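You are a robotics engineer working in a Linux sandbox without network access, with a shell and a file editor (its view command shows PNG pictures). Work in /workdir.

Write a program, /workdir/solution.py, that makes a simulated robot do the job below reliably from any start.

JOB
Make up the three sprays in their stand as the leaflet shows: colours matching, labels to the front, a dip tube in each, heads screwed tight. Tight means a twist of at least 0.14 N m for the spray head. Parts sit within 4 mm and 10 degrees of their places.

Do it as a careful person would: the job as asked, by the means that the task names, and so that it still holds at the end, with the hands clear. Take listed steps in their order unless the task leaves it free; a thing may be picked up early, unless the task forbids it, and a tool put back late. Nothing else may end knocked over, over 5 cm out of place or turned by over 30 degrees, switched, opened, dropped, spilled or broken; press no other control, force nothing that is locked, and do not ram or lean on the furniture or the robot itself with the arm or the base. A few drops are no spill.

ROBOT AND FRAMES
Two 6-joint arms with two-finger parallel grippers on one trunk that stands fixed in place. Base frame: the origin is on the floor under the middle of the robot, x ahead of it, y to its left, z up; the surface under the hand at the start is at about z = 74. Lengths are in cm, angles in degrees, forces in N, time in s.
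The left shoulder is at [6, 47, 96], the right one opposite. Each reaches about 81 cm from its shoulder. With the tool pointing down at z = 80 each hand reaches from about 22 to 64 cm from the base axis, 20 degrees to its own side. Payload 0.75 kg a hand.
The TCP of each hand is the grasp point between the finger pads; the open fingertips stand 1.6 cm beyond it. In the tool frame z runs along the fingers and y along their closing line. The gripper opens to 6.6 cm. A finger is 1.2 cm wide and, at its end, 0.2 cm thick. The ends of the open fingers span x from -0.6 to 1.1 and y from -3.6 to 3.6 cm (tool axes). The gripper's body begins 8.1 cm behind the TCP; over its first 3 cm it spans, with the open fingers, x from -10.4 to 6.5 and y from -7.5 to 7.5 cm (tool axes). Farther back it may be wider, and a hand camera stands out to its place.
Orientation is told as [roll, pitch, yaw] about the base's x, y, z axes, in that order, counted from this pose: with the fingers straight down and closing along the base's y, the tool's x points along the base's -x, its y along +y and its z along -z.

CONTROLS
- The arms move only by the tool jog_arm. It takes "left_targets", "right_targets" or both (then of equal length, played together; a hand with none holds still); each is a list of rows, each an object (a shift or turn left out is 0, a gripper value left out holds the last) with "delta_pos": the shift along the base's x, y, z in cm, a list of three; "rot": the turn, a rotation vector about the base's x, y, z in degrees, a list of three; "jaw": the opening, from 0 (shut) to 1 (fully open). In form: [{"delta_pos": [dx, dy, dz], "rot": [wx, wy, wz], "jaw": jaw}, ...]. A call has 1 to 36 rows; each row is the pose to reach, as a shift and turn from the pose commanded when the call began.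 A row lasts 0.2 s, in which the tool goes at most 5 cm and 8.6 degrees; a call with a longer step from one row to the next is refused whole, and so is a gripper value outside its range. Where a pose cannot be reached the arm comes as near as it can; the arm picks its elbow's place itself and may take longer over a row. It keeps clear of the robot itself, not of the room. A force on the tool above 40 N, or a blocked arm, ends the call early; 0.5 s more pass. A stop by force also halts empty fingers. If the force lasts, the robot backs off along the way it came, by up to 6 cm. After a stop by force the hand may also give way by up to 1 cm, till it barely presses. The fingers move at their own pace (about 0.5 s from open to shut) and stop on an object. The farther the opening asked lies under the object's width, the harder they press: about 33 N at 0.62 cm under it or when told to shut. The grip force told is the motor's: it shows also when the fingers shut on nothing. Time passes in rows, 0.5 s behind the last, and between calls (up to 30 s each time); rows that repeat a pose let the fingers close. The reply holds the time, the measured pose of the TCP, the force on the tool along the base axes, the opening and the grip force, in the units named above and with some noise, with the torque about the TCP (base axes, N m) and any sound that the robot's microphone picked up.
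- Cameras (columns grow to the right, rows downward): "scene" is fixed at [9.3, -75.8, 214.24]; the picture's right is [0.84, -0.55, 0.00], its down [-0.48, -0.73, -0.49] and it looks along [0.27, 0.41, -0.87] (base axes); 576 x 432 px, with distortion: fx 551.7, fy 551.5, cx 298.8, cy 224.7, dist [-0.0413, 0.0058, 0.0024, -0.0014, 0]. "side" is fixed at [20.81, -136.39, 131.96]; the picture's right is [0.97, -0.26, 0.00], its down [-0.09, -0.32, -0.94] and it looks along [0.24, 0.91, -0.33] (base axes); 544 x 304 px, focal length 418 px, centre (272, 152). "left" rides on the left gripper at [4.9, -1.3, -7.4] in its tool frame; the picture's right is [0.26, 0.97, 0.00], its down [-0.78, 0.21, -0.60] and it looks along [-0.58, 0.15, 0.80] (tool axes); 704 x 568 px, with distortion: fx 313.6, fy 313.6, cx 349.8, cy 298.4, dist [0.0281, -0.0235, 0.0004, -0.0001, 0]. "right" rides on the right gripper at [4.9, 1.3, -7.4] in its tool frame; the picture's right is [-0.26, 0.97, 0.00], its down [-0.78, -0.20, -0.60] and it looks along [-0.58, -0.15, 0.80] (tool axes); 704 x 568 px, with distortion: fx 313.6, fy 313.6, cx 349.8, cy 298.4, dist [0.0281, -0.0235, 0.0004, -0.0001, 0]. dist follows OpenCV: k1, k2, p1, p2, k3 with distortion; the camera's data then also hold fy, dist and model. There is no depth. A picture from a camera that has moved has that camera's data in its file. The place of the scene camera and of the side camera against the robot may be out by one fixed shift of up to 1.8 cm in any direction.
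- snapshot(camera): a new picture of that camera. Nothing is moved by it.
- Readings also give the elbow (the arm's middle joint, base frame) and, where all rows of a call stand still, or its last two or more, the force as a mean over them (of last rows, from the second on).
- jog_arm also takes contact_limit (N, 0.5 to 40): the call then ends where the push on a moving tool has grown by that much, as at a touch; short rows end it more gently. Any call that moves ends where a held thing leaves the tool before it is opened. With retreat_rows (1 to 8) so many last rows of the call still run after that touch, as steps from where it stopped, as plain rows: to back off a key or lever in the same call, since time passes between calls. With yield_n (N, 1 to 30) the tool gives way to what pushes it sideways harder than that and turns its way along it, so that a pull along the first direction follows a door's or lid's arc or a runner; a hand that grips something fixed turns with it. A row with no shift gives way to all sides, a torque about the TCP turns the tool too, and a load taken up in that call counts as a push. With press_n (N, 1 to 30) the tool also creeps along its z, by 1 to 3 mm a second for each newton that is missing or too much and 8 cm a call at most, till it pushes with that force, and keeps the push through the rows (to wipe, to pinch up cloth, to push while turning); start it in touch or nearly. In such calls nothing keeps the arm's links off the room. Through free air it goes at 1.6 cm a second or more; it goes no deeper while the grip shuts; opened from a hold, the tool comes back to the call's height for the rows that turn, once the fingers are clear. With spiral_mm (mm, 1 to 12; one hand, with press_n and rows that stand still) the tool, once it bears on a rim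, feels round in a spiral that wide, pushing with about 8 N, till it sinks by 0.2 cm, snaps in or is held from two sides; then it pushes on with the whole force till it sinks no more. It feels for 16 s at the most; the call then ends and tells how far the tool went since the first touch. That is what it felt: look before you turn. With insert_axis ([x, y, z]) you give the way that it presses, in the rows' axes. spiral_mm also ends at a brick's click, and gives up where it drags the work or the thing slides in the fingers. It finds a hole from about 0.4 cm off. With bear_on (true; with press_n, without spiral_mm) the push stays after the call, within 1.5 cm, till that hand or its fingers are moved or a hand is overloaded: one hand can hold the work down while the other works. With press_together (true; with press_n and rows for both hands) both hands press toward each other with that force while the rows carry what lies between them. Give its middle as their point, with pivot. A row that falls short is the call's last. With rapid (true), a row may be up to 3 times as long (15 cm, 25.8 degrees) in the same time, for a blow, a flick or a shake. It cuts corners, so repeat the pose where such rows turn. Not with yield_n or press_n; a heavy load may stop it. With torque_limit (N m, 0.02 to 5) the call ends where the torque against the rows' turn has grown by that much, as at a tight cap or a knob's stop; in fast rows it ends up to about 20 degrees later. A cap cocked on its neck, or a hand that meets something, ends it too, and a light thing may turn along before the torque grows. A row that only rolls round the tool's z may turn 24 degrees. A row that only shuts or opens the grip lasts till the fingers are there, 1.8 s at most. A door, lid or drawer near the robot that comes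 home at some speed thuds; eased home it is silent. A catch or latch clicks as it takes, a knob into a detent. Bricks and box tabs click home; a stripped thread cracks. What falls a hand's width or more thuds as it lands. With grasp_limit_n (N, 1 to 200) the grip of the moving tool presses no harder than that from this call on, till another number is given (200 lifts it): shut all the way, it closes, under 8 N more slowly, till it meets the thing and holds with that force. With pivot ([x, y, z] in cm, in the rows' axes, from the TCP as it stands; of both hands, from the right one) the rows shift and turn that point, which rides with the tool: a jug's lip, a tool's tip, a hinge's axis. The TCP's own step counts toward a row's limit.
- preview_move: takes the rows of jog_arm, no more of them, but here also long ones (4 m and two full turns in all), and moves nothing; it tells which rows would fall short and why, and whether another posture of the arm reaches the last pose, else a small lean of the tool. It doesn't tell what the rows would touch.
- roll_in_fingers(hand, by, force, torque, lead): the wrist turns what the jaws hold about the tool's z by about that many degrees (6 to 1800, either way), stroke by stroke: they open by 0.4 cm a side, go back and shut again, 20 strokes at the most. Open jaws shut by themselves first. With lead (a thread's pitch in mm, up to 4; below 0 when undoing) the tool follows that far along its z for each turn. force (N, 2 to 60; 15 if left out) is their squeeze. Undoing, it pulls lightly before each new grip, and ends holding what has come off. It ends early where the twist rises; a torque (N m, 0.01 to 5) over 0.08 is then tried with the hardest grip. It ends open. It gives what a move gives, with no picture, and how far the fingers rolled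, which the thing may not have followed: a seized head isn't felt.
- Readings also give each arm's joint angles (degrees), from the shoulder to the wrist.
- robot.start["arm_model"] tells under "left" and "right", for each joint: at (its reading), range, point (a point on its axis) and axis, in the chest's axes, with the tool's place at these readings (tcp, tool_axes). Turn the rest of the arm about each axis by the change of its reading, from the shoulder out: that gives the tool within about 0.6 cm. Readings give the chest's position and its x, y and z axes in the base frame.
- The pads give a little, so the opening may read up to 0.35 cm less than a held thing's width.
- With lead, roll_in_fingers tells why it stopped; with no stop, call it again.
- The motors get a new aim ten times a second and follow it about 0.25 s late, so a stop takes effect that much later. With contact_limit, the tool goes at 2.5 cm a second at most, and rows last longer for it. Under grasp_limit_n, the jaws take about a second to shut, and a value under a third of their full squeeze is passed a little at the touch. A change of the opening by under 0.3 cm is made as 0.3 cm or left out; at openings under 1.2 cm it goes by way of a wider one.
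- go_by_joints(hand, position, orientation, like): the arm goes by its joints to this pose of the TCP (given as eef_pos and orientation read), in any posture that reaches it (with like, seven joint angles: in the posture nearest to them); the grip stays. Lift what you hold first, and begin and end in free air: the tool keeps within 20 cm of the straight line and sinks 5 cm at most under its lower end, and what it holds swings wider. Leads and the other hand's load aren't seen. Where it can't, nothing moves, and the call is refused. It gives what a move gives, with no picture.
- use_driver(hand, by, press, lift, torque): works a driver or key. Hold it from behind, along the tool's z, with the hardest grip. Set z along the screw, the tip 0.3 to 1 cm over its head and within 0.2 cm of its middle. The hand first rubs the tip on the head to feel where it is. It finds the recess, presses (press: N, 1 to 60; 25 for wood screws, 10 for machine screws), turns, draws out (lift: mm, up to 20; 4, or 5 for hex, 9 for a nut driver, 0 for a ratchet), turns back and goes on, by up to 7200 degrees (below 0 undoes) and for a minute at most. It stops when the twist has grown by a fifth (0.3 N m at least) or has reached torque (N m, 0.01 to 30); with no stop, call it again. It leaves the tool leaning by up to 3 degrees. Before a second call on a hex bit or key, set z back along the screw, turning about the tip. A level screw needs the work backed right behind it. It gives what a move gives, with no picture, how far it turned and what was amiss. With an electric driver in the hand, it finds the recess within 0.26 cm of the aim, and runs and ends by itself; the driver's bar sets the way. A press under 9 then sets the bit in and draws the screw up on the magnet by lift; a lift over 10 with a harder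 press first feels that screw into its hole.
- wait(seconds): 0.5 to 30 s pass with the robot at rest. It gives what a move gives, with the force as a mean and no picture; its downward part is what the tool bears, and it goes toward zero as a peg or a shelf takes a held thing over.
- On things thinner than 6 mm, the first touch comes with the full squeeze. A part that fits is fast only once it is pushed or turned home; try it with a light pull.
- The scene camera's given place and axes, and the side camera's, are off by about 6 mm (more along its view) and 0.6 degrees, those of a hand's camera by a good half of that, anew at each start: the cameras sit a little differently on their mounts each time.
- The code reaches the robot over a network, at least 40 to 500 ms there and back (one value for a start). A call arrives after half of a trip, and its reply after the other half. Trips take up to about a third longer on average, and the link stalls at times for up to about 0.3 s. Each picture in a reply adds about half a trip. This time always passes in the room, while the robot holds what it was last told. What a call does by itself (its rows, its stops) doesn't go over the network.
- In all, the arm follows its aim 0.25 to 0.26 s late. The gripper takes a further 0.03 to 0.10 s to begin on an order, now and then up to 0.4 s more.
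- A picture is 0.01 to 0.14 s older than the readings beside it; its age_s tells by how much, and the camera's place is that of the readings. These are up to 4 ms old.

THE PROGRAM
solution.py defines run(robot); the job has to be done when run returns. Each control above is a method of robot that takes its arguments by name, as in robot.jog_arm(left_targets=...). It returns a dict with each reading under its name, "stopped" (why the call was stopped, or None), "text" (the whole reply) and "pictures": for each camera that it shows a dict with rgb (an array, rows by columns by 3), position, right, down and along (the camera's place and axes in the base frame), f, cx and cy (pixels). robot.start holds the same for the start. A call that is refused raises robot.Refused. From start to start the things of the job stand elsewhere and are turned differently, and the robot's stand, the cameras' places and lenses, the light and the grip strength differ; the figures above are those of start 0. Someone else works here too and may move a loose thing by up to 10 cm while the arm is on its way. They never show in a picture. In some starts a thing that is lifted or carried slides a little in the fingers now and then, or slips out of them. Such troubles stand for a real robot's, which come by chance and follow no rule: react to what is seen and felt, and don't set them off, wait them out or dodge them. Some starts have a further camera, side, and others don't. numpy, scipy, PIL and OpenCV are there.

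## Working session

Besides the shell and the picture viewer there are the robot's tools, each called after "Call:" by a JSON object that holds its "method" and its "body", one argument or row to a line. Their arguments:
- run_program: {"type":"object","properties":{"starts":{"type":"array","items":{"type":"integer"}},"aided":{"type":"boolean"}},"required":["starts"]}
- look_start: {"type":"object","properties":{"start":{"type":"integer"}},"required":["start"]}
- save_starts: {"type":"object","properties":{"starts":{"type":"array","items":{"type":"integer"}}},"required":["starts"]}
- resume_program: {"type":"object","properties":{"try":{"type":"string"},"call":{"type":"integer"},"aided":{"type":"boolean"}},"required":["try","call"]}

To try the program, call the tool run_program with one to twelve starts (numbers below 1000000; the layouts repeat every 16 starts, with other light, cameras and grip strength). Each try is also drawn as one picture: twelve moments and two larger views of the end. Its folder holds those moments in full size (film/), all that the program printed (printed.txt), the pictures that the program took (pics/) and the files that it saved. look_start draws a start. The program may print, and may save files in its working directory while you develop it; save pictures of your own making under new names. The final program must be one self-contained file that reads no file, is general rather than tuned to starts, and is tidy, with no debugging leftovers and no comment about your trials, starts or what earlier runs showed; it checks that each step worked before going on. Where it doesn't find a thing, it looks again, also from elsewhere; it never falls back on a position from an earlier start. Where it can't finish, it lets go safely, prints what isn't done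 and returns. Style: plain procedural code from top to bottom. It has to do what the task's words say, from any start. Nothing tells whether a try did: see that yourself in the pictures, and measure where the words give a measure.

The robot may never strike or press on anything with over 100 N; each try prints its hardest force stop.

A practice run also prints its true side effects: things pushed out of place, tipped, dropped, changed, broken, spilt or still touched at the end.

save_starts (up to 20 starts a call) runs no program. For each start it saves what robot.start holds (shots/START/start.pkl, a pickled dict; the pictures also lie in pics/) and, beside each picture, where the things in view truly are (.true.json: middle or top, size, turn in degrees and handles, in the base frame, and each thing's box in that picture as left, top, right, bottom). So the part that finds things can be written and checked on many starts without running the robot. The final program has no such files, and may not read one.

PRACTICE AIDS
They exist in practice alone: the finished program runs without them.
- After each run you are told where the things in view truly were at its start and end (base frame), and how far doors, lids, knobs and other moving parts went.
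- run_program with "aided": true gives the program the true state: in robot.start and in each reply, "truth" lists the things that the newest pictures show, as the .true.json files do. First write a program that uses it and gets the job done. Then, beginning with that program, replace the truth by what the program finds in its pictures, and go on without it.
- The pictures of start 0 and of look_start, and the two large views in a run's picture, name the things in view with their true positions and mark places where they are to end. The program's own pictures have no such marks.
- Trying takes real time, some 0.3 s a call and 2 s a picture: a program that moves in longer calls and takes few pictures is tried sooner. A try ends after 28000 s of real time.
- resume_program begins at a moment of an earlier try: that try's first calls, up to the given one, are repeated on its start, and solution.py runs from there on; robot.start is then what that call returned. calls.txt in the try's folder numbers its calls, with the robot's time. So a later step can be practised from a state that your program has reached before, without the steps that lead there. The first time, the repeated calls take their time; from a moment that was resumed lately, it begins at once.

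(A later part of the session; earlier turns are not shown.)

```bash
cd /workdir; cat src/p5_motion.py src/p6_look.py
```

```text
# ---------------------------------------------------------------- motion

PLAY = np.array([0.2, 1.2, 0.35, 0.2, 0.2, 0.22])
JOINT_SWEEP = np.array([0.9, 0.9, 0.7, 0.3, 0.35, 0.15])
OPEN = 6.6
CHART_SIZE = (70, 150)
CELLS = box(15 + np.arange(CHART_SIZE[0]), np.arange(CHART_SIZE[1]) - 90, [TABLE])


def sag(q):
    """How far the joints hang behind their aim under the arm's weight."""
    reach = UPPER_ARM * math.sin(math.radians(q[1] + CRANK)) + FOREARM * math.sin(math.radians(q[1] + q[2]))
    return np.array([0, 0.037 * reach - 0.35, 0, 0, 0.15, 0])


def posture(hand, pose):
    """The joint readings at which the tool truly is at a pose, or at each of an array of poses."""
    return inverse(hand, pose @ inv(nodes[hand]["pose"])) - nodes[hand + " arm"]["offset"]


def leeway(postures):
    """How far a posture stays from the joints' limits; below zero where it can't be reached."""
    return np.nan_to_num(np.minimum(postures - JOINT_LOW, JOINT_HIGH - postures).min(-1), nan=-99)


def load_balls(name, in_tool):
    balls = nodes[name]["balls"]
    return np.c_[apply(in_tool, balls[:, :3]), balls[:, 3]]


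def carried(hand):
    return [load_balls(name, inv(world(hand)) @ world(name)) for name in things() if hand in lineage(name)]


def arm_balls(hand, postures, balls):
    """Centres and radii of the balls given in the tool frame, then of those that cover the arm."""
    frames = arm_frames(hand, np.atleast_2d(postures) + nodes[hand + " arm"]["offset"])
    tool = frames[6] @ nodes[hand]["pose"]
    centres = balls[:, :3] @ tool[:, :3, :3].transpose(0, 2, 1) + tool[:, None, :3, 3]
    shoulder, elbow, wrist = (frames[i][:, None, :3, 3] for i in (1, 2, 4))
    share = np.linspace(0, 0.85, 6)[:, None]
    links = [elbow + share * (wrist - elbow), elbow + share[1:] * (shoulder - elbow)]
    return np.concatenate([centres] + links, 1), np.r_[balls[:, 3], np.full(11, 4.5)]


def cells_at(points):
    return tuple(np.clip(np.rint(points[..., k] - CELLS[0, k]), 0, CHART_SIZE[k] - 1).astype(int) for k in (0, 1))


def ground(points):
    return TABLE + state["heights"][cells_at(points)]


def box_distance(piece, points):
    out = abs(points - piece["middle"]) - piece["half"]
    return norm(np.maximum(out, 0), axis=-1) + np.minimum(out.max(-1), 0)


def room(centres, radii, ignore=()):
    """For each set of balls, the least distance to the robot's deck, to the table and to the things on it."""
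    least = box_distance(DECK, centres) - 1
    if TABLE not in ignore:
        least = np.minimum(least, centres[..., 2] - ground(centres))
    for name in things():
        if name not in ignore and not set(lineage(name)) & {*HANDS}:
            local = apply(inv(world(name)), centres)
            least = np.min([least] + [box_distance(piece, local) for piece in nodes[name]["parts"]], 0)
    return (least - radii).min(-1)


def clearance(hand, postures, balls, ignore=(), alone=False):
    centres, radii = arm_balls(hand, postures, balls)
    least = room(centres, radii, ignore)
    if not alone:
        other = OTHER[hand]
        far, far_radii = arm_balls(other, joints(other), np.vstack([hand_balls(OPEN)] + carried(other)))
        apart = (cdist(centres.reshape(-1, 3), far[0]) - far_radii).min(1).reshape(len(centres), -1) - radii
        least = np.minimum(least, apart.min(1) - 2)
    return least


def sweep(first, second):
    return norm((second - first) * JOINT_SWEEP)


def route(hand, goal, margin=2.0):
    """Postures that lead to goal with room to spare, or None."""
    balls = np.vstack([hand_balls(finger_gap(hand))] + carried(hand))
    ends = np.array([joints(hand), goal])
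    at_ends = clearance(hand, ends, balls)

    def is_clear(postures):
        from_ends = cdist(postures * JOINT_SWEEP, ends * JOINT_SWEEP)
        needed = np.minimum((at_ends - 0.25 + 0.15 * from_ends).min(1), margin)
        return clearance(hand, postures, balls) >= needed

    def between(first, second):
        return np.linspace(first, second, 2 + int(sweep(first, second) / 1.5))

    if is_clear(between(*ends)).all():
        return [goal]
    stops = []
    for pose in forward(hand, ends + nodes[hand + " arm"]["offset"]):
        inward = (SHOULDER[hand] - pose[:3, 3]) * (1, 1, 0) / norm((SHOULDER[hand] - pose[:3, 3])[:2])
        stops += [posture(hand, shift(*(back * inward + (0, 0, up))) @ pose) for up in (0, 3, 6, 10, 15, 20) for back in (0, 4, 10)]
    stops = [q for q in stops if leeway(q) > 0]
    for spread in (6, 12, 25):
        guesses = np.linspace(*ends, 80) + state["chance"].normal(size=(80, 6)) * spread * (0.7, 1, 1, 1, 1.2, 1.5)
        stops += list(np.clip(guesses, JOINT_LOW + 2, JOINT_HIGH - 2))
        stops = [q for q, clear in zip(stops, is_clear(np.array(stops))) if clear]
        points = np.array([*ends, *stops])
        cost = cdist(points * JOINT_SWEEP, points * JOINT_SWEEP)
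        queue, done, checks = [(0.0, 0.0, (0,))], set(), 0
        while queue and checks < 500:
            _, spent, path = heapq.heappop(queue)
            if path[-1] in done:
                continue
            checks += 1
            if len(path) > 1 and not is_clear(between(points[path[-2]], points[path[-1]])).all():
                continue
            if path[-1] == 1:
                return list(points[list(path[1:])])
            done.add(path[-1])
            for k in set(range(len(points))) - done:
                total = spent + cost[path[-1], k] + 3
                heapq.heappush(queue, (total + 1.5 * cost[k, 1], total, path + (k,)))
    return None


def jog(hand, postures, pace=4.0, gap=None, touch=False, first_rows=(), **options):
    """Drive the arm through postures at pace cm a row, leading each joint by its play.

    Returns why the robot stopped early, or None."""
    path = [joints(hand)]
    for q in postures:
        path += list(np.linspace(path[-1], q, 2 + int(sweep(path[-1], q) / 0.3))[1:])
    slack, aims = state["slack"][hand], []
    for before, q in zip(path[:1] + path, path):
        slack = np.clip(slack - 10 * (q - before), -PLAY, PLAY) if aims else slack
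        aims.append(q - sag(q) - slack)
    poses, kept = forward(hand, np.array(aims)), [0]
    for k in range(2, len(aims)):
        step = difference(poses[kept[-1]], poses[k])
        if norm(forward(hand, path[k])[:3, 3] - forward(hand, path[kept[-1]])[:3, 3]) > pace \
                or norm(step[3:]) > 4.8 or norm(step[:3]) > 8.2 or sweep(path[kept[-1]], path[k]) > 2 * pace:
            kept.append(k - 1)
    kept.append(len(aims) - 1)
    for first in range(0, len(kept) - 1, 35):
        chunk = kept[first:first + 36]
        rows = [{"delta_pos": (poses[k] - poses[chunk[0]])[:3, 3].tolist(),
                 "rot": rotation_vector(poses[k][:3, :3] @ poses[chunk[0]][:3, :3].T).tolist()} for k in chunk[1:]]
        if gap is not None:
            rows[0]["jaw"] = gap / OPEN
        reply = state["robot"].jog_arm(**{hand + "_targets": [*first_rows, *rows]}, **options)
        take_reading(reply)
        if reply["stopped"] or "out of reach" in reply["text"]:
            state["slack"] = {side: -sag(joints(side)) for side in HANDS}
            return reply["stopped"] or "out of reach"
    moved = abs(joints(hand) - path[0]) > 0.25
    left_over = joints(hand) - sag(joints(hand)) - aims[-1]
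    state["slack"][hand] = left_over if touch else np.where(moved, slack, np.clip(left_over, -PLAY, PLAY))
    return None


def straight(first, second):
    """Poses along the straight way between two poses of the tool."""
    step = difference(first, second)
    count = 1 + int(max(norm(step[3:]), norm(step[:3]) / 5))
    return np.array([first @ nudge(step * k / count) for k in range(1, count + 1)])


def follow(hand, poses, pace=2.0, **options):
    postures = posture(hand, poses)
    if leeway(postures).min() < -6 or any(sweep(*pair) > 12 for pair in zip([joints(hand), *postures], postures)):
        raise Trouble("the way is out of the %s arm's reach" % hand)
    return jog(hand, postures, pace, **options)


def slide(hand, pose, pace=2.0, **options):
    return follow(hand, straight(world(hand), pose), pace, **options)


def is_at(hand, pose, within):
    """Whether the tool is near a pose; the height of a held thing matters less than its place."""
    error = (pose - world(hand))[:3, 3] * (1, 1, 0.4 if held(hand) else 1)
    return norm(error) < within and norm(difference(world(hand), pose)[:3]) < 0.6 + 3 * within


def settle(hand, pose, within=0.15):
    """Go straight to pose and take out what the soft joints leave over."""
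    for _ in range(3):
        if slide(hand, pose):
            raise Trouble("the %s hand met something" % hand)
        if is_at(hand, pose, within):
            break


def travel(hand, pose, gap=None):
    """Go to a pose by a clear way."""
    goal = posture(hand, pose)
    postures = route(hand, goal) if leeway(goal) > -6 else None
    if postures is None:
        raise Trouble("no clear way for the %s hand" % hand)
    if jog(hand, postures, 2.5 if held(hand) else 4.0, gap):
        raise Trouble("the %s hand was stopped on its way" % hand)


def park(hand):
    parked = shift(28, SHOULDER[hand][1], 106) @ DOWN
    if norm(difference(world(hand), parked)[3:]) > 3:
        travel(hand, parked)


def relax(hand):
    """Take the aim back to where the hand is, so that it no longer pushes."""
    jog(hand, [joints(hand)])


def set_fingers(hand, gap, force=200):
    row = {"jaw": gap / OPEN}
    take_reading(state["robot"].jog_arm(**{hand + "_targets": [row] * 3}, grasp_limit_n=force))


# ---------------------------------------------------------------- looking

FIT_FLOOR = np.diag([0.2, 0.2, 0.2, 0.03, 0.03, 0.05]) ** 2


def in_socket(name):
    return nodes[name]["kind"] == "tube" and not nodes[name]["parent"] and lean(world(name)[:3, 2]) < 10


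def track(view, name, reach=36):
    """Fit a thing or a hand in a view and correct the model by it. Returns the fit, or None if it is out of sight."""
    parts = finger_shape(finger_gap(name)) if name in HANDS else nodes[name]["parts"][:-1 if in_socket(name) else None]
    sense = relative_sensitivity(name, view["camera"])
    prior = sense @ state["cov"] @ sense.T + FIT_FLOOR
    result = fit(view, parts, inv(world(view["camera"])) @ world(name), prior, screens(view, [name]), reach)
    if result:
        result["sound"] = result["share"] > 0.55 and result["surprise"] < 6
        if result["sound"]:
            correct(sense, prior, result["step"], result["cov"])
            if nodes[name].get("kind") in ("stand", "bottle"):
                nodes[name]["front"] += front_vote(view, name)
    return result


def unsettle(name, frame, doubt):
    """Allow for a thing to have moved, by a doubt that is given in the axes of frame."""
    spread = adjoint(inv(world(name)) @ frame) * doubt
    state["cov"][nodes[name]["slot"], nodes[name]["slot"]] += spread @ spread.T


def middle(name):
    return apply(world(name), nodes[name]["skin"][0].mean(0))


def loosen(name, angle, distance):
    """Allow for a thing to have turned and slid in the ways that its place lets it."""
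    parent = nodes[name]["parent"]
    if parent in HANDS:
        unsettle(name, world(parent), (angle / 3, angle, angle / 2, distance, distance / 2, distance))
    elif parent:
        add_doubt(name, (0.3, 0.3, angle * (1.5 if nodes[name]["kind"] == "head" else 0.3), 0.05, 0.05, 0.05))
    else:
        unsettle(name, shift(*middle(name)), (angle / 30, angle / 30, angle, distance, distance, 0.01))


def follow_up(view, name):
    """Track a thing; if it is not where it was expected, search a little farther."""
    result = track(view, name)
    if result and not result["sound"]:
        memory = remember()
        loosen(name, 10, 1)
        wider = track(view, name)
        if wider and wider["sound"] and wider["good"] > 25 and wider["share"] > max(0.7, result["share"] + 0.2):
            return wider
        recall(memory)
    return result


def colours_at(view, name, points):
    """The colours at points of a thing, in its own axes; NaN where they are out of sight."""
    points = apply(world(name), points)
    pixels, shown = locate(view, points)
    points = apply(inv(world(view["camera"])), points)
    for piece, pose, polygon in screens(view, [name]):
        shown &= (depth_inside(polygon, pixels) < -3) | (entry_depth(piece, pose, points / points[:, 2:]) > points[:, 2])
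    return np.where(shown[:, None], sample(view["image"], pixels), np.nan)


def front_vote(view, name):
    """Above 0 if the view shows that the front of a bottle or of the stand faces -y, below 0 if it faces +y."""
    eye = apply(inv(world(name)), world(view["camera"])[:3, 3]) - (0, 0, 4)
    side, weight = np.sign(eye[1]), ramp(abs(eye[1]) / norm(eye), 0.25, 0.5) * ramp(norm(eye), 90, 40)
    if name == "stand":
        colours = colours_at(view, name, box(np.add.outer((-PITCH, 0, PITCH), (-1.5, 0, 1.5)).ravel(), [2.55 * side], [2.65]))
        votes = np.max([likeness(colour, colours) for colour in COLOURS], 0) - 0.4
    else:
        # The front label has a dark band where the back one is white, and is white where the back one has its bar code.
        shades = colours_at(view, name, box(np.linspace(-1.2, 1.2, 9), [1.87 * side], (4.3, 4.7, 7.9, 8.3))).min(1).reshape(9, 2, 2).mean(2)
        votes = np.clip(np.log((shades[:, 0] + 10) / (shades[:, 1] + 10)) - 0.15, -0.6, 0.6)
    return -side * weight * np.nansum(votes) / 4


def flip(name):
    """Take a thing to stand the other way round."""
    mix = np.eye(len(state["cov"]))
    mix[nodes[name]["slot"], nodes[name]["slot"]] = adjoint(turn(2, 180))
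    state["cov"] = mix @ state["cov"] @ mix.T
    nodes[name].update(pose=nodes[name]["pose"] @ turn(2, 180), front=-nodes[name]["front"])


def photograph(hand):
    take_reading(state["robot"].wait(seconds=0.5))
    view = make_view(hand, state["robot"].snapshot(camera=hand)["pictures"][hand])
    if finger_gap(hand) > 6 and nodes[hand].get("sightings", 0) < 3:
        result = track(view, hand)
        nodes[hand]["sightings"] = nodes[hand].get("sightings", 0) + bool(result and result["sound"])
    return view


def look(hand):
    """Take a picture with a hand's camera and correct the model by all that it shows. Returns the fits."""
    view = photograph(hand)
    return {name: follow_up(view, name) for kind in KINDS for name in things(kind)}


def seen(fits, name):
    return bool(fits[name] and fits[name]["sound"])


def missed(fits, name):
    return bool(fits[name] and not fits[name]["sound"] and fits[name]["missed"] > 15)


def viewpoints(hand, point, bearings, slopes, ignore):
    """Tool poses from which the hand's camera has a clear sight of a point, and the cost of each."""
    bearing, slope, roll = np.repeat(box(bearings, slopes, range(0, 360, 30)), 3, 0).T
    distance = np.resize((21, 28, 36), len(roll))
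    cameras = shift(*point) @ turn(2, bearing) @ turn(1, 90 + slope) @ turn(2, roll)
    cameras[:, :3, 3] -= cameras[:, :3, 2] * distance[:, None]
    tools = cameras @ turn(0, -15) @ inv(nodes[hand + " camera"]["pose"])
    postures = posture(hand, tools)
    good = leeway(postures) > 4
    if held(hand) or not good.any():
        return tools, np.full(len(tools), np.inf)
    tools, postures, eyes = tools[good], postures[good], cameras[good, None, :3, 3]
    free = clearance(hand, postures, hand_balls(OPEN))
    sight = room(point + (eyes - point) * np.linspace(0.15, 1, 12)[:, None], 0, [*ignore, TABLE])
    costs = 3 * ramp(free, 6, 2) + 6 * ramp(sight, 2.5, 0) + distance[good] / 5 + norm((postures - joints(hand)) * JOINT_SWEEP, axis=1) / 50
    return tools, np.where(free > 2, costs, np.inf)


def go_and_see(hands, point, bearings, slopes, ignore):
    """Take the hand that suits best to a viewpoint. Returns that hand, or None if there is no viewpoint."""
    options = []
    for hand in hands:
        tools, costs = viewpoints(hand, point, bearings, slopes, ignore)
        options += [(costs[k], hand, tools[k]) for k in np.argsort(costs)[:3] if np.isfinite(costs[k])]
    for _, hand, tool in sorted(options, key=lambda option: option[0]):
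        postures = route(hand, posture(hand, tool))
        if postures and not jog(hand, postures, gap=OPEN):
            return hand
    return None
```

```bash
cd /workdir; cat src/p7_handle.py
```

```text
# ---------------------------------------------------------------- picking and placing

TILTS = np.array([0, 8, -8, 15, -15, 22, -22, 30, -30, 45, -45, 60, -60, 75, -75, 90, -90, 105, -105])
BEARINGS = np.arange(0, 360, 15)
SIDES = turn(2, BEARINGS)
APPROACH = shift(z=-4.0)
LAST_RESORT = 40.0
# The holds on things: the height on the thing, how far beyond the TCP that lies, the thing's width there, the opening
# to come with, how near the hand has to get, the squeeze, and from which sides and at which tilts the hand may come.
ALONG, ACROSS = BEARINGS[:, None] % 180 == 0, BEARINGS[:, None] % 180 == 90
HOLDS = {"stand": dict(height=3.1, depth=0.6, width=4.9, gap=OPEN, near=0.28, force=200, fits=ALONG & (abs(TILTS) <= 45)),
         "bottle": dict(height=13.25, depth=0.7, width=2.58, gap=OPEN, near=0.28, force=25, fits=abs(TILTS) <= 90),
         "body": dict(height=6.3, depth=0.3, width=5.88, gap=OPEN, near=0.2, force=15, fits=ACROSS & (abs(TILTS) >= 75)),
         "tube": dict(height=14 + abs(TILTS) / 500, depth=1.25, width=1.18, gap=OPEN, near=0.18, force=18, fits=abs(TILTS) <= 60),
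         "head": dict(height=5.0, depth=0.6, width=2.3, gap=OPEN, near=0.28, force=200, fits=ALONG),
         "collar": dict(height=1.3, depth=0.7, width=3.44, gap=4.9, near=0.2, force=25, fits=ACROSS & (abs(TILTS) >= 60))}
# How high a thing has to rise to come clear of its seat, and of where it stands at first.
SEAT_DEPTH = {"bottle": POCKET_TOP - POCKET_FLOOR, "tube": TUBE_FLANGE, "head": BOTTLE_HEIGHT + 0.2 - HEAD_LOOSE}
FIRST_RISE = {"bottle": 4.5, "tube": 7.0, "head": 4.5}


def is_lying(name):
    return lean(world(name)[:3, 2]) > 45


def hold_on(name):
    """The hold that a thing is in, or else the one that suits it; a head that lies on its side is taken by its collar."""
    node = nodes[name]
    if node["parent"] in HANDS:
        return node["hold"]
    return "collar" if node["kind"] == "head" and is_lying(name) else node["kind"]


def grips(hold):
    """The tool poses of a hold in the thing's axes, by side and tilt; tilted above 0, the camera is on top."""
    tilted = turn(1, TILTS)
    tilted[:, 2, 3] = HOLDS[hold]["height"]
    return SIDES[:, None] @ tilted @ DOWN @ shift(0 if hold == "head" else -0.25, 0, -HOLDS[hold]["depth"])


def rise(name, parent):
    kind = nodes[name]["kind"]
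    return SEAT_DEPTH[kind] + 1.6 if parent else FIRST_RISE[kind]


def effort(hand, tools, lift, ignore):
    """What it costs to reach each tool pose, to draw back from it and to lift from it; inf where that can't be done."""
    postures = posture(hand, np.array([tools, tools @ APPROACH, shift(z=lift) @ tools]))
    spare = leeway(postures).min(0)
    costs = np.where(spare > 1, 3 * ramp(spare, 14, 0) ** 2, np.inf)
    good = np.isfinite(costs)
    if good.any():
        free = clearance(hand, postures[:2, good].reshape(-1, 6), hand_balls(OPEN), ignore, alone=True).reshape(2, -1).min(0)
        costs[good] += np.where(free > -0.8, 3 * ramp(free, 1.5, -0.2) ** 2 + (free < -0.2) * LAST_RESORT * (1 - free), np.inf)
    return costs


def nearest_grip(name):
    """The side and the tilt of the grip that a held thing is in."""
    likenesses = np.trace((nodes[name]["pose"] @ grips(nodes[name]["hold"]))[..., :3, :3], axis1=-2, axis2=-1)
    return np.unravel_index(likenesses.argmax(), likenesses.shape)


def grip_costs(name, hold, parent, pose):
    """The cost of each grip of a hold, by hand, side and tilt, on a thing at a pose in a parent."""
    tools, ignore = world(parent) @ pose @ grips(hold), family(name) + lineage(parent)[:1]
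    if nodes[name]["parent"] in HANDS:
        tools = tools @ inv(nodes[name]["pose"] @ grips(hold)[nearest_grip(name)])
    return np.array([effort(hand, tools, rise(name, parent), ignore) for hand in HANDS]) + (TILTS / 30) ** 2


def draw_back(hand):
    """Draw an open hand back along its fingers; it leans toward its shoulder where the arm is too short for that."""
    away, tip = turn(2, heading(world(hand)[:3, 3] - SHOULDER[hand])), shift(*world(hand)[:3, 3])
    poses = tip @ away @ turn(1, np.array([0, -4, -8, -12, 4, 8])) @ inv(tip @ away) @ world(hand) @ APPROACH
    if slide(hand, poses[np.minimum(leeway(posture(hand, poses)), 0).argmax()]):
        raise Trouble("the %s hand met something" % hand)


def is_holding(hand, name):
    return -0.55 < finger_gap(hand) - HOLDS[nodes[name]["hold"]]["width"] < 0.45


def aim(hand, target, within, names, cameras):
    """Look and move until the tool is at target(), which the pictures keep correcting. The named things have to be in them."""
    for _ in range(4):
        if held(hand):
            add_doubt(held(hand), (0.3, 0.3, 0.3, 0.04, 0.04, 0.04))
        fits = [look(camera) for camera in cameras]
        for name in names:
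            if not any(seen(fit, name) for fit in fits):
                raise Trouble("the %s is not where it was" % name)
        if is_at(hand, target(), within):
            break
        settle(hand, target(), within * 0.7)
    return fits


def grasp(hand, name, hold, grip):
    nodes[name]["hold"] = hold
    width, gap, near, force = (HOLDS[hold][key] for key in ("width", "gap", "near", "force"))
    park(OTHER[hand])
    travel(hand, world(name) @ grip @ APPROACH, gap)
    if not nodes[name]["parent"] and not in_socket(name):
        loosen(name, 0.5, 0.1)
    for second_try in (False, True):
        aim(hand, lambda: world(name) @ grip @ APPROACH, np.clip((gap - width) / 4, near, 0.7), [name], [hand])
        settle(hand, world(name) @ grip, 0.7 * near)
        if second_try or not missed(aim(hand, lambda: world(name) @ grip, near, [], [hand])[0], name) or name == "stand":
            break
        draw_back(hand)
    set_fingers(hand, 0, force)
    if not is_holding(hand, name):
        note("gap", finger_gap(hand), difference(world(name) @ grip, world(hand)))
        raise Trouble("the fingers did not close on the " + name)


def pick(hand, name, hold, grip):
    grasp(hand, name, hold, grip)
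    lift = rise(name, nodes[name]["parent"])
    reparent(name, hand)
    nodes[name].update(turned=0.0, way=1, tight=False)
    loosen(name, 1.5, 0.15)
    if slide(hand, shift(z=lift) @ world(hand), 1.5) or not is_holding(hand, name):
        raise Trouble("the %s did not come up with the hand" % name)
    look(hand)


def release(hand, name, parent):
    relax(hand)
    set_fingers(hand, HOLDS[hold_on(name)]["gap"])
    reparent(name, parent)
    add_doubt(name, (1, 1, 2, 0.15, 0.15, 0.15))
    draw_back(hand)


def misplacement(name, parent, pose):
    return difference(world(parent) @ pose, world(name))


def lower(hand, name, parent, pose):
    """Bring a held thing over its place, aim by both hands' cameras and set it down there, still holding it."""
    kind, depth = nodes[name]["kind"], SEAT_DEPTH[nodes[name]["kind"]] if parent else 0
    near = 0.3 if kind == "tube" else 0.16

    def over(height):
        return lambda: shift(z=height) @ world(parent) @ pose @ inv(nodes[name]["pose"])

    def height_left():
        return (world(hand) - over(0)())[2, 3]

    def sinks_to(height):
        return height < 0 or not slide(hand, over(height)(), 1, touch=True) and height_left() < height + 0.7

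    park(OTHER[hand])
    travel(hand, over(depth + 1.6)())
    fits, cameras = look(hand), [hand]
    if parent and missed(fits, "stand") and not seen(fits, parent):
        raise Trouble("the stand is not where it was")
    if go_and_see([OTHER[hand]], apply(world(parent) @ pose, (0, 0, depth + 2)), BEARINGS, (10, 20, 30), family(name) + family(parent or name)):
        cameras.insert(0, OTHER[hand])
    for _ in range(3):
        loosen(name, 3, 0.3)
        aim(hand, over(depth + 1.6), 0.5, [name] + lineage(parent)[:1], cameras)
        if parent:
            settle(hand, over(depth + 0.6)(), 0.7 * near)
            aim(hand, over(depth + 0.6), near, [], cameras)
        if sinks_to(depth - 1.3) and sinks_to(0.3):
            slide(hand, over(-0.7 if kind == "bottle" else -0.3)(), 1, touch=True)
            loosen(name, 1, 0.15)
            for camera in cameras:
                look(camera)
            note("lowered", name, misplacement(name, parent, pose))
            if height_left() < (0.45 if parent else 0.7) and is_holding(hand, name):
                return
        note("RETRY", name, height_left(), finger_gap(hand))
        if not is_holding(hand, name):
            raise Trouble("the %s slipped from the fingers" % name)
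        slide(hand, shift(z=depth + 1.6 - height_left()) @ world(hand), 1.5)
    raise Trouble("the %s did not go into its seat" % name)


def place(hand, name, parent, pose):
    lower(hand, name, parent, pose)
    if nodes[name]["kind"] == "head" and parent and lean(-world(hand)[:3, 2]) < 4:
        return twist(hand, name)
    release(hand, name, parent)
    unsettle(name, shift(*middle(name)), (2, 2, 0, 0.3, 0.3, 0.3))
    doubt = np.array([(0.5, 0.5, 30), (0.2, 0.2, 0.05) if parent else (5, 5, 0.05)])
    constrain(name, parent, pose, (doubt @ abs(pose[:3, :3])).ravel())
    fits = look(hand)
    note("placed", name, misplacement(name, parent, pose))
    if missed(fits, name):
        raise Trouble("the %s did not stay in its place" % name)


def has_room(name, points, margin):
    """For each set of points, whether they are over the bare table and away from all other things."""
    return (state["free"][cells_at(points)].min(-1) > margin - 2) & (room(points, 0, family(name) + [TABLE]) > margin)


def free_spots(name):
    """Places where a thing can stand on the table with room round it, as parent and pose."""
    spots = box(range(24, 56, 4), range(-46, 44, 4), [TABLE])
    return [(None, shift(*spot)) for spot in spots[has_room(name, spots[:, None] + box([0], [0], (2, 7, 12)), 6.5)]]


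def first_costs(name, hold):
    """The cost of each grip of a hold on a thing where it is now; of a held thing, only the grip that it is in."""
    node = nodes[name]
    if node["parent"] not in HANDS:
        costs = grip_costs(name, hold, node["parent"], node["pose"]) + np.where(HOLDS[hold]["fits"], 0, np.inf)
        return costs + state["chance"].uniform(0, min(state["surveys"] - 1, 3), costs.shape)
    costs = np.full((2, len(SIDES), len(TILTS)), np.inf)
    costs[HANDS.index(node["parent"])][nearest_grip(name)] = 0 if hold == node["hold"] else np.inf
    return costs


def last_costs(name, hold, parent, pose):
    """The cost of each grip for setting a thing into its seat, where the hand's camera should see past it."""
    costs = grip_costs(name, hold, parent, pose) + (TILTS / 20) ** 2 + np.where((TILTS < -15) | (TILTS > 22), 4, 0)
    return costs + (hold == "head") * 3 * (TILTS != 0)


def by_turn(first, second):
    """The sums of grip costs at two places, for each turn by SIDES that the thing is given at the second."""
    return np.array([first + np.roll(second, -k, 1) for k in range(len(SIDES))])


def best_leg(name, hold, options, keep_off=()):
    """The cheapest of options (costs by turn, parent, pose) as a leg: cost, hand, hold, grip, parent and pose."""
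    costs, parent, pose = min(options, key=lambda option: option[0].min(), default=(np.full((1, 1, 1, 1), np.inf), None, EYE))
    turned, hand, side, tilt = np.unravel_index(costs.argmin(), costs.shape)
    legs = [(costs.min(), HANDS[hand], hold, grips(hold)[side, tilt], parent, pose @ SIDES[turned])]
    if nodes[name]["kind"] == "bottle" and abs(world(name)[2, 1]) > 0.8:
        legs.append(plan_lay(name, keep_off))
    return min(legs, key=lambda leg: leg[0])


def plan_lay(name, keep_off):
    """The best leg that takes a lying bottle by its body and lays it where its neck is easier to grip."""
    first = first_costs(name, "body")
    hand, side, tilt = np.unravel_index(first.argmin(), first.shape)
    places, grip = box(range(30, 56, 4), range(-40, 41, 4), range(0, 360, 30)), grips("body")[side, tilt]
    poses = turn(2, places[:, 2]) @ shift(z=TABLE + 1.89) @ turn(0, 90 * np.sign(world(name)[2, 1])) @ shift(z=-7)
    poses[:, :2, 3] += places[:, :2]
    spines = poses[:, None, :3, 3] + poses[:, None, :3, 2] * np.linspace(0, 15, 6)[:, None]
    poses = poses[has_room(name, spines, 5.5) & (abs(flat(spines)[..., None] - keep_off) > 5).all((1, 2))]
    necks = poses[:, None] @ grips("bottle")[ACROSS & np.isin(TILTS, (45, 60))]
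    onward = np.min([effort(other, necks, FIRST_RISE["bottle"], [name]) for other in HANDS], (0, 2), initial=np.inf)
    costs = effort(HANDS[hand], poses @ grip, 4, [name]) + onward + abs(flat(poses[:, :3, 3] - world(name)[:3, 3])) / 15
    if not len(costs):
        return np.inf, HANDS[hand], "body", grip, None, EYE
    return first.min() + costs.min() + 10, HANDS[hand], "body", grip, None, poses[costs.argmin()]


def plan_carry(name, parent, pose):
    """The best next leg of a thing's way to its seat: straight there, or to a stop where it can be gripped anew."""
    hold = "bottle" if nodes[name]["kind"] == "bottle" else hold_on(name)
    first, last = first_costs(name, hold), last_costs(name, hold, parent, pose)
    options = [(by_turn(first, last)[:None if hold == "tube" else 1], parent, pose)]
    if options[0][0].min() > 7 and np.isfinite(first.min()):
        last = last.min(1, keepdims=True) if hold == "tube" else last + np.where(HOLDS[hold]["fits"], 0, np.inf)
        stops = [seat for seat in seats(name) if seat[0] != parent] if hold == "tube" else free_spots(name)
        for stop, at_stop in [(parent, pose)] if hold == "collar" else stops:
            spot, between = (world(stop) @ at_stop)[:3, 3], (last_costs if stop else grip_costs)(name, hold, stop, at_stop)
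            onward = np.minimum(by_turn(last, between).min((1, 2, 3)), 7 if is_lying(name) else np.inf)
            way = abs(flat(spot - world(name)[:3, 3])) + abs(flat(spot - (world(parent) @ pose)[:3, 3]))
            options.append((by_turn(first, between) + onward[:, None, None, None] + 4 + way / 30, stop, at_stop))
    return best_leg(name, hold, options)


def plan_aside(name, keep_off):
    """The best leg that puts a thing on the table, well away from some places."""
    hold = "bottle" if nodes[name]["kind"] == "bottle" else hold_on(name)
    first, options = first_costs(name, hold), []
    for _, spot in free_spots(name) if np.isfinite(first.min()) else []:
        apart, way = abs(keep_off - flat(spot[:3, 3])).min(), abs(flat(spot[:3, 3] - middle(name)))
        if apart > 6:
            options.append((by_turn(first, grip_costs(name, hold, None, spot)) + 3 * ramp(apart, 10, 6) + way / 15 + 4, None, spot))
    return best_leg(name, hold, options, keep_off)


def carry(name, leg):
    cost, hand, hold, grip, parent, pose = leg
    note("carry", name, hand, hold, "to", parent, pose[:2, 3], "cost %.1f tilt %.0f" % (cost, lean(-grip[:3, 2]) * np.sign(grip[2, 0] + 1e-9)))
    if not np.isfinite(cost):
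        raise Trouble("no hand can bring the %s to its place" % name)
    if held(hand) != name:
        pick(hand, name, hold, grip)
    place(hand, name, parent, pose)


# ---------------------------------------------------------------- screwing

LAST_TURN = 45.0
# A head ends turned on its bottle as it began, and screwing takes the bottle round by its play in the pocket.
HEAD_START = shift(z=HEAD_LOOSE) @ turn(2, 4)


def wrist_room(hand, postures, way=1):
    """How far the wrist can still turn the way that screws a head down, or with way -1 the other way."""
    return JOINT_HIGH[5] - 8 - way * postures[5] * MIRROR[hand][5]


def stroke(hand, name, angle, pace, torque):
    """Turn a held head clockwise about its own axis, pressing lightly. Returns whether it resists with that torque."""
    axis, before = shift(*world(name)[:3, 3]), wrist_room(hand, joints(hand))
    poses = [shift(z=-0.3 - part * (HEAD_LOOSE - HEAD_TIGHT) / THREAD) @ axis @ turn(2, -part) @ inv(axis) @ world(hand)
             for part in np.linspace(0, angle, 2 + int(abs(angle) / 10))]
    # The first row sets the axis about which the torque is watched.
    stop = follow(hand, np.array(poses), pace, first_rows=[{"rot": [0, 0, -math.copysign(1, angle)]}], torque_limit=torque) or ""
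    nodes[name]["turned"] += before - wrist_room(hand, joints(hand))
    note("stroke", name, "%.0f" % nodes[name]["turned"], "z %.2f" % world(name)[2, 3], state["reading"][hand + "_wrist_torque"][2], stop[:60])
    return "torque" in stop or "blocked" in stop or state["reading"][hand + "_wrist_torque"][2] > torque


def screw_strokes(hand, name):
    """Turn a held head as far as the wrist goes, and slowly over the last of its thread. Returns whether it resists."""
    node, spare = nodes[name], wrist_room(hand, joints(hand))
    if node["way"] < 0:
        stroke(hand, name, -min(wrist_room(hand, joints(hand), -1), node["turned"] + LAST_TURN), 2.0, 1.5)
        return False
    left = THREAD - node["turned"]
    if left > LAST_TURN + 5 and stroke(hand, name, max(min(spare, left - LAST_TURN), 1), 2.0, 0.3):
        return True
    return spare > left + 35 and stroke(hand, name, min(wrist_room(hand, joints(hand)), 2 * LAST_TURN), 0.3, 0.3)


def head_error(name):
    """By how many degrees a head on its bottle is turned from its place."""
    return abs(heading((inv(world("stand")) @ world(name))[:3, 0]))


def twist(hand, name):
    """Screw a held head on, let go of it and see how far it has got. One that jams or ends askew is undone, once."""
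    node, bottle = nodes[name], nodes[name]["colour"] + " bottle"
    before = node["turned"]
    try:
        park(OTHER[hand])
        resists = screw_strokes(hand, name)
    finally:
        release(hand, name, bottle)
    # The wrist runs ahead of a head that resists.
    yaw, height = heading(node["pose"][:3, 0]) + 6 * resists, np.interp(node["turned"], (0, THREAD), (HEAD_LOOSE, HEAD_TIGHT))
    reset_node(name, bottle, shift(z=height) @ turn(2, yaw), (1, 1, 12 if resists else 4, 0.08, 0.08, 0.25))
    add_doubt(bottle, (0.3, 0.3, 3, 0.05, 0.05, 0.01))
    loosen("stand", 0.3, 0.08)
    askew = resists and seen(look(hand), name) and head_error(name) > 9
    node["tight"] = resists and (node["turned"] > THREAD - LAST_TURN or node["pose"][2, 3] < HEAD_TIGHT + 0.1)
    jammed = resists and not node["tight"] and node["turned"] - before < 30 or node["turned"] > 2 * THREAD
    if resists: note("placed", name, misplacement(name, "stand", seats(bottle)[0][1] @ shift(z=HEAD_TIGHT)), node["tight"], askew, jammed)
    if (node["tight"] and askew or jammed) and not node["undone"]:
        node.update(way=-1, undone=True, tight=False, turned=min(node["turned"], THREAD + 20))
    elif jammed:
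        raise Trouble("the %s does not screw down" % name)
    if node["way"] < 0 and node["turned"] < 10 - LAST_TURN:
        node.update(way=1, turned=0.0)


def tighten(name):
    """Take a new hold on a head, from above and with the wrist turned far back, and turn it on."""
    options = [(wrist_room(hand, posture(hand, world(name) @ grip), nodes[name]["way"]) - 200 * (abs(flat(world(hand)[:3, 3] - middle(name))) > 10), hand, grip)
               for hand in HANDS for grip in grips("head")[ALONG & (TILTS == 0)] if leeway(posture(hand, world(name) @ grip @ APPROACH)) > 0]
    if not options:
        raise Trouble("no hand reaches the %s from above" % name)
    _, hand, grip = max(options, key=lambda option: option[0])
    grasp(hand, name, "head", grip)
    reparent(name, hand)
    twist(hand, name)
```

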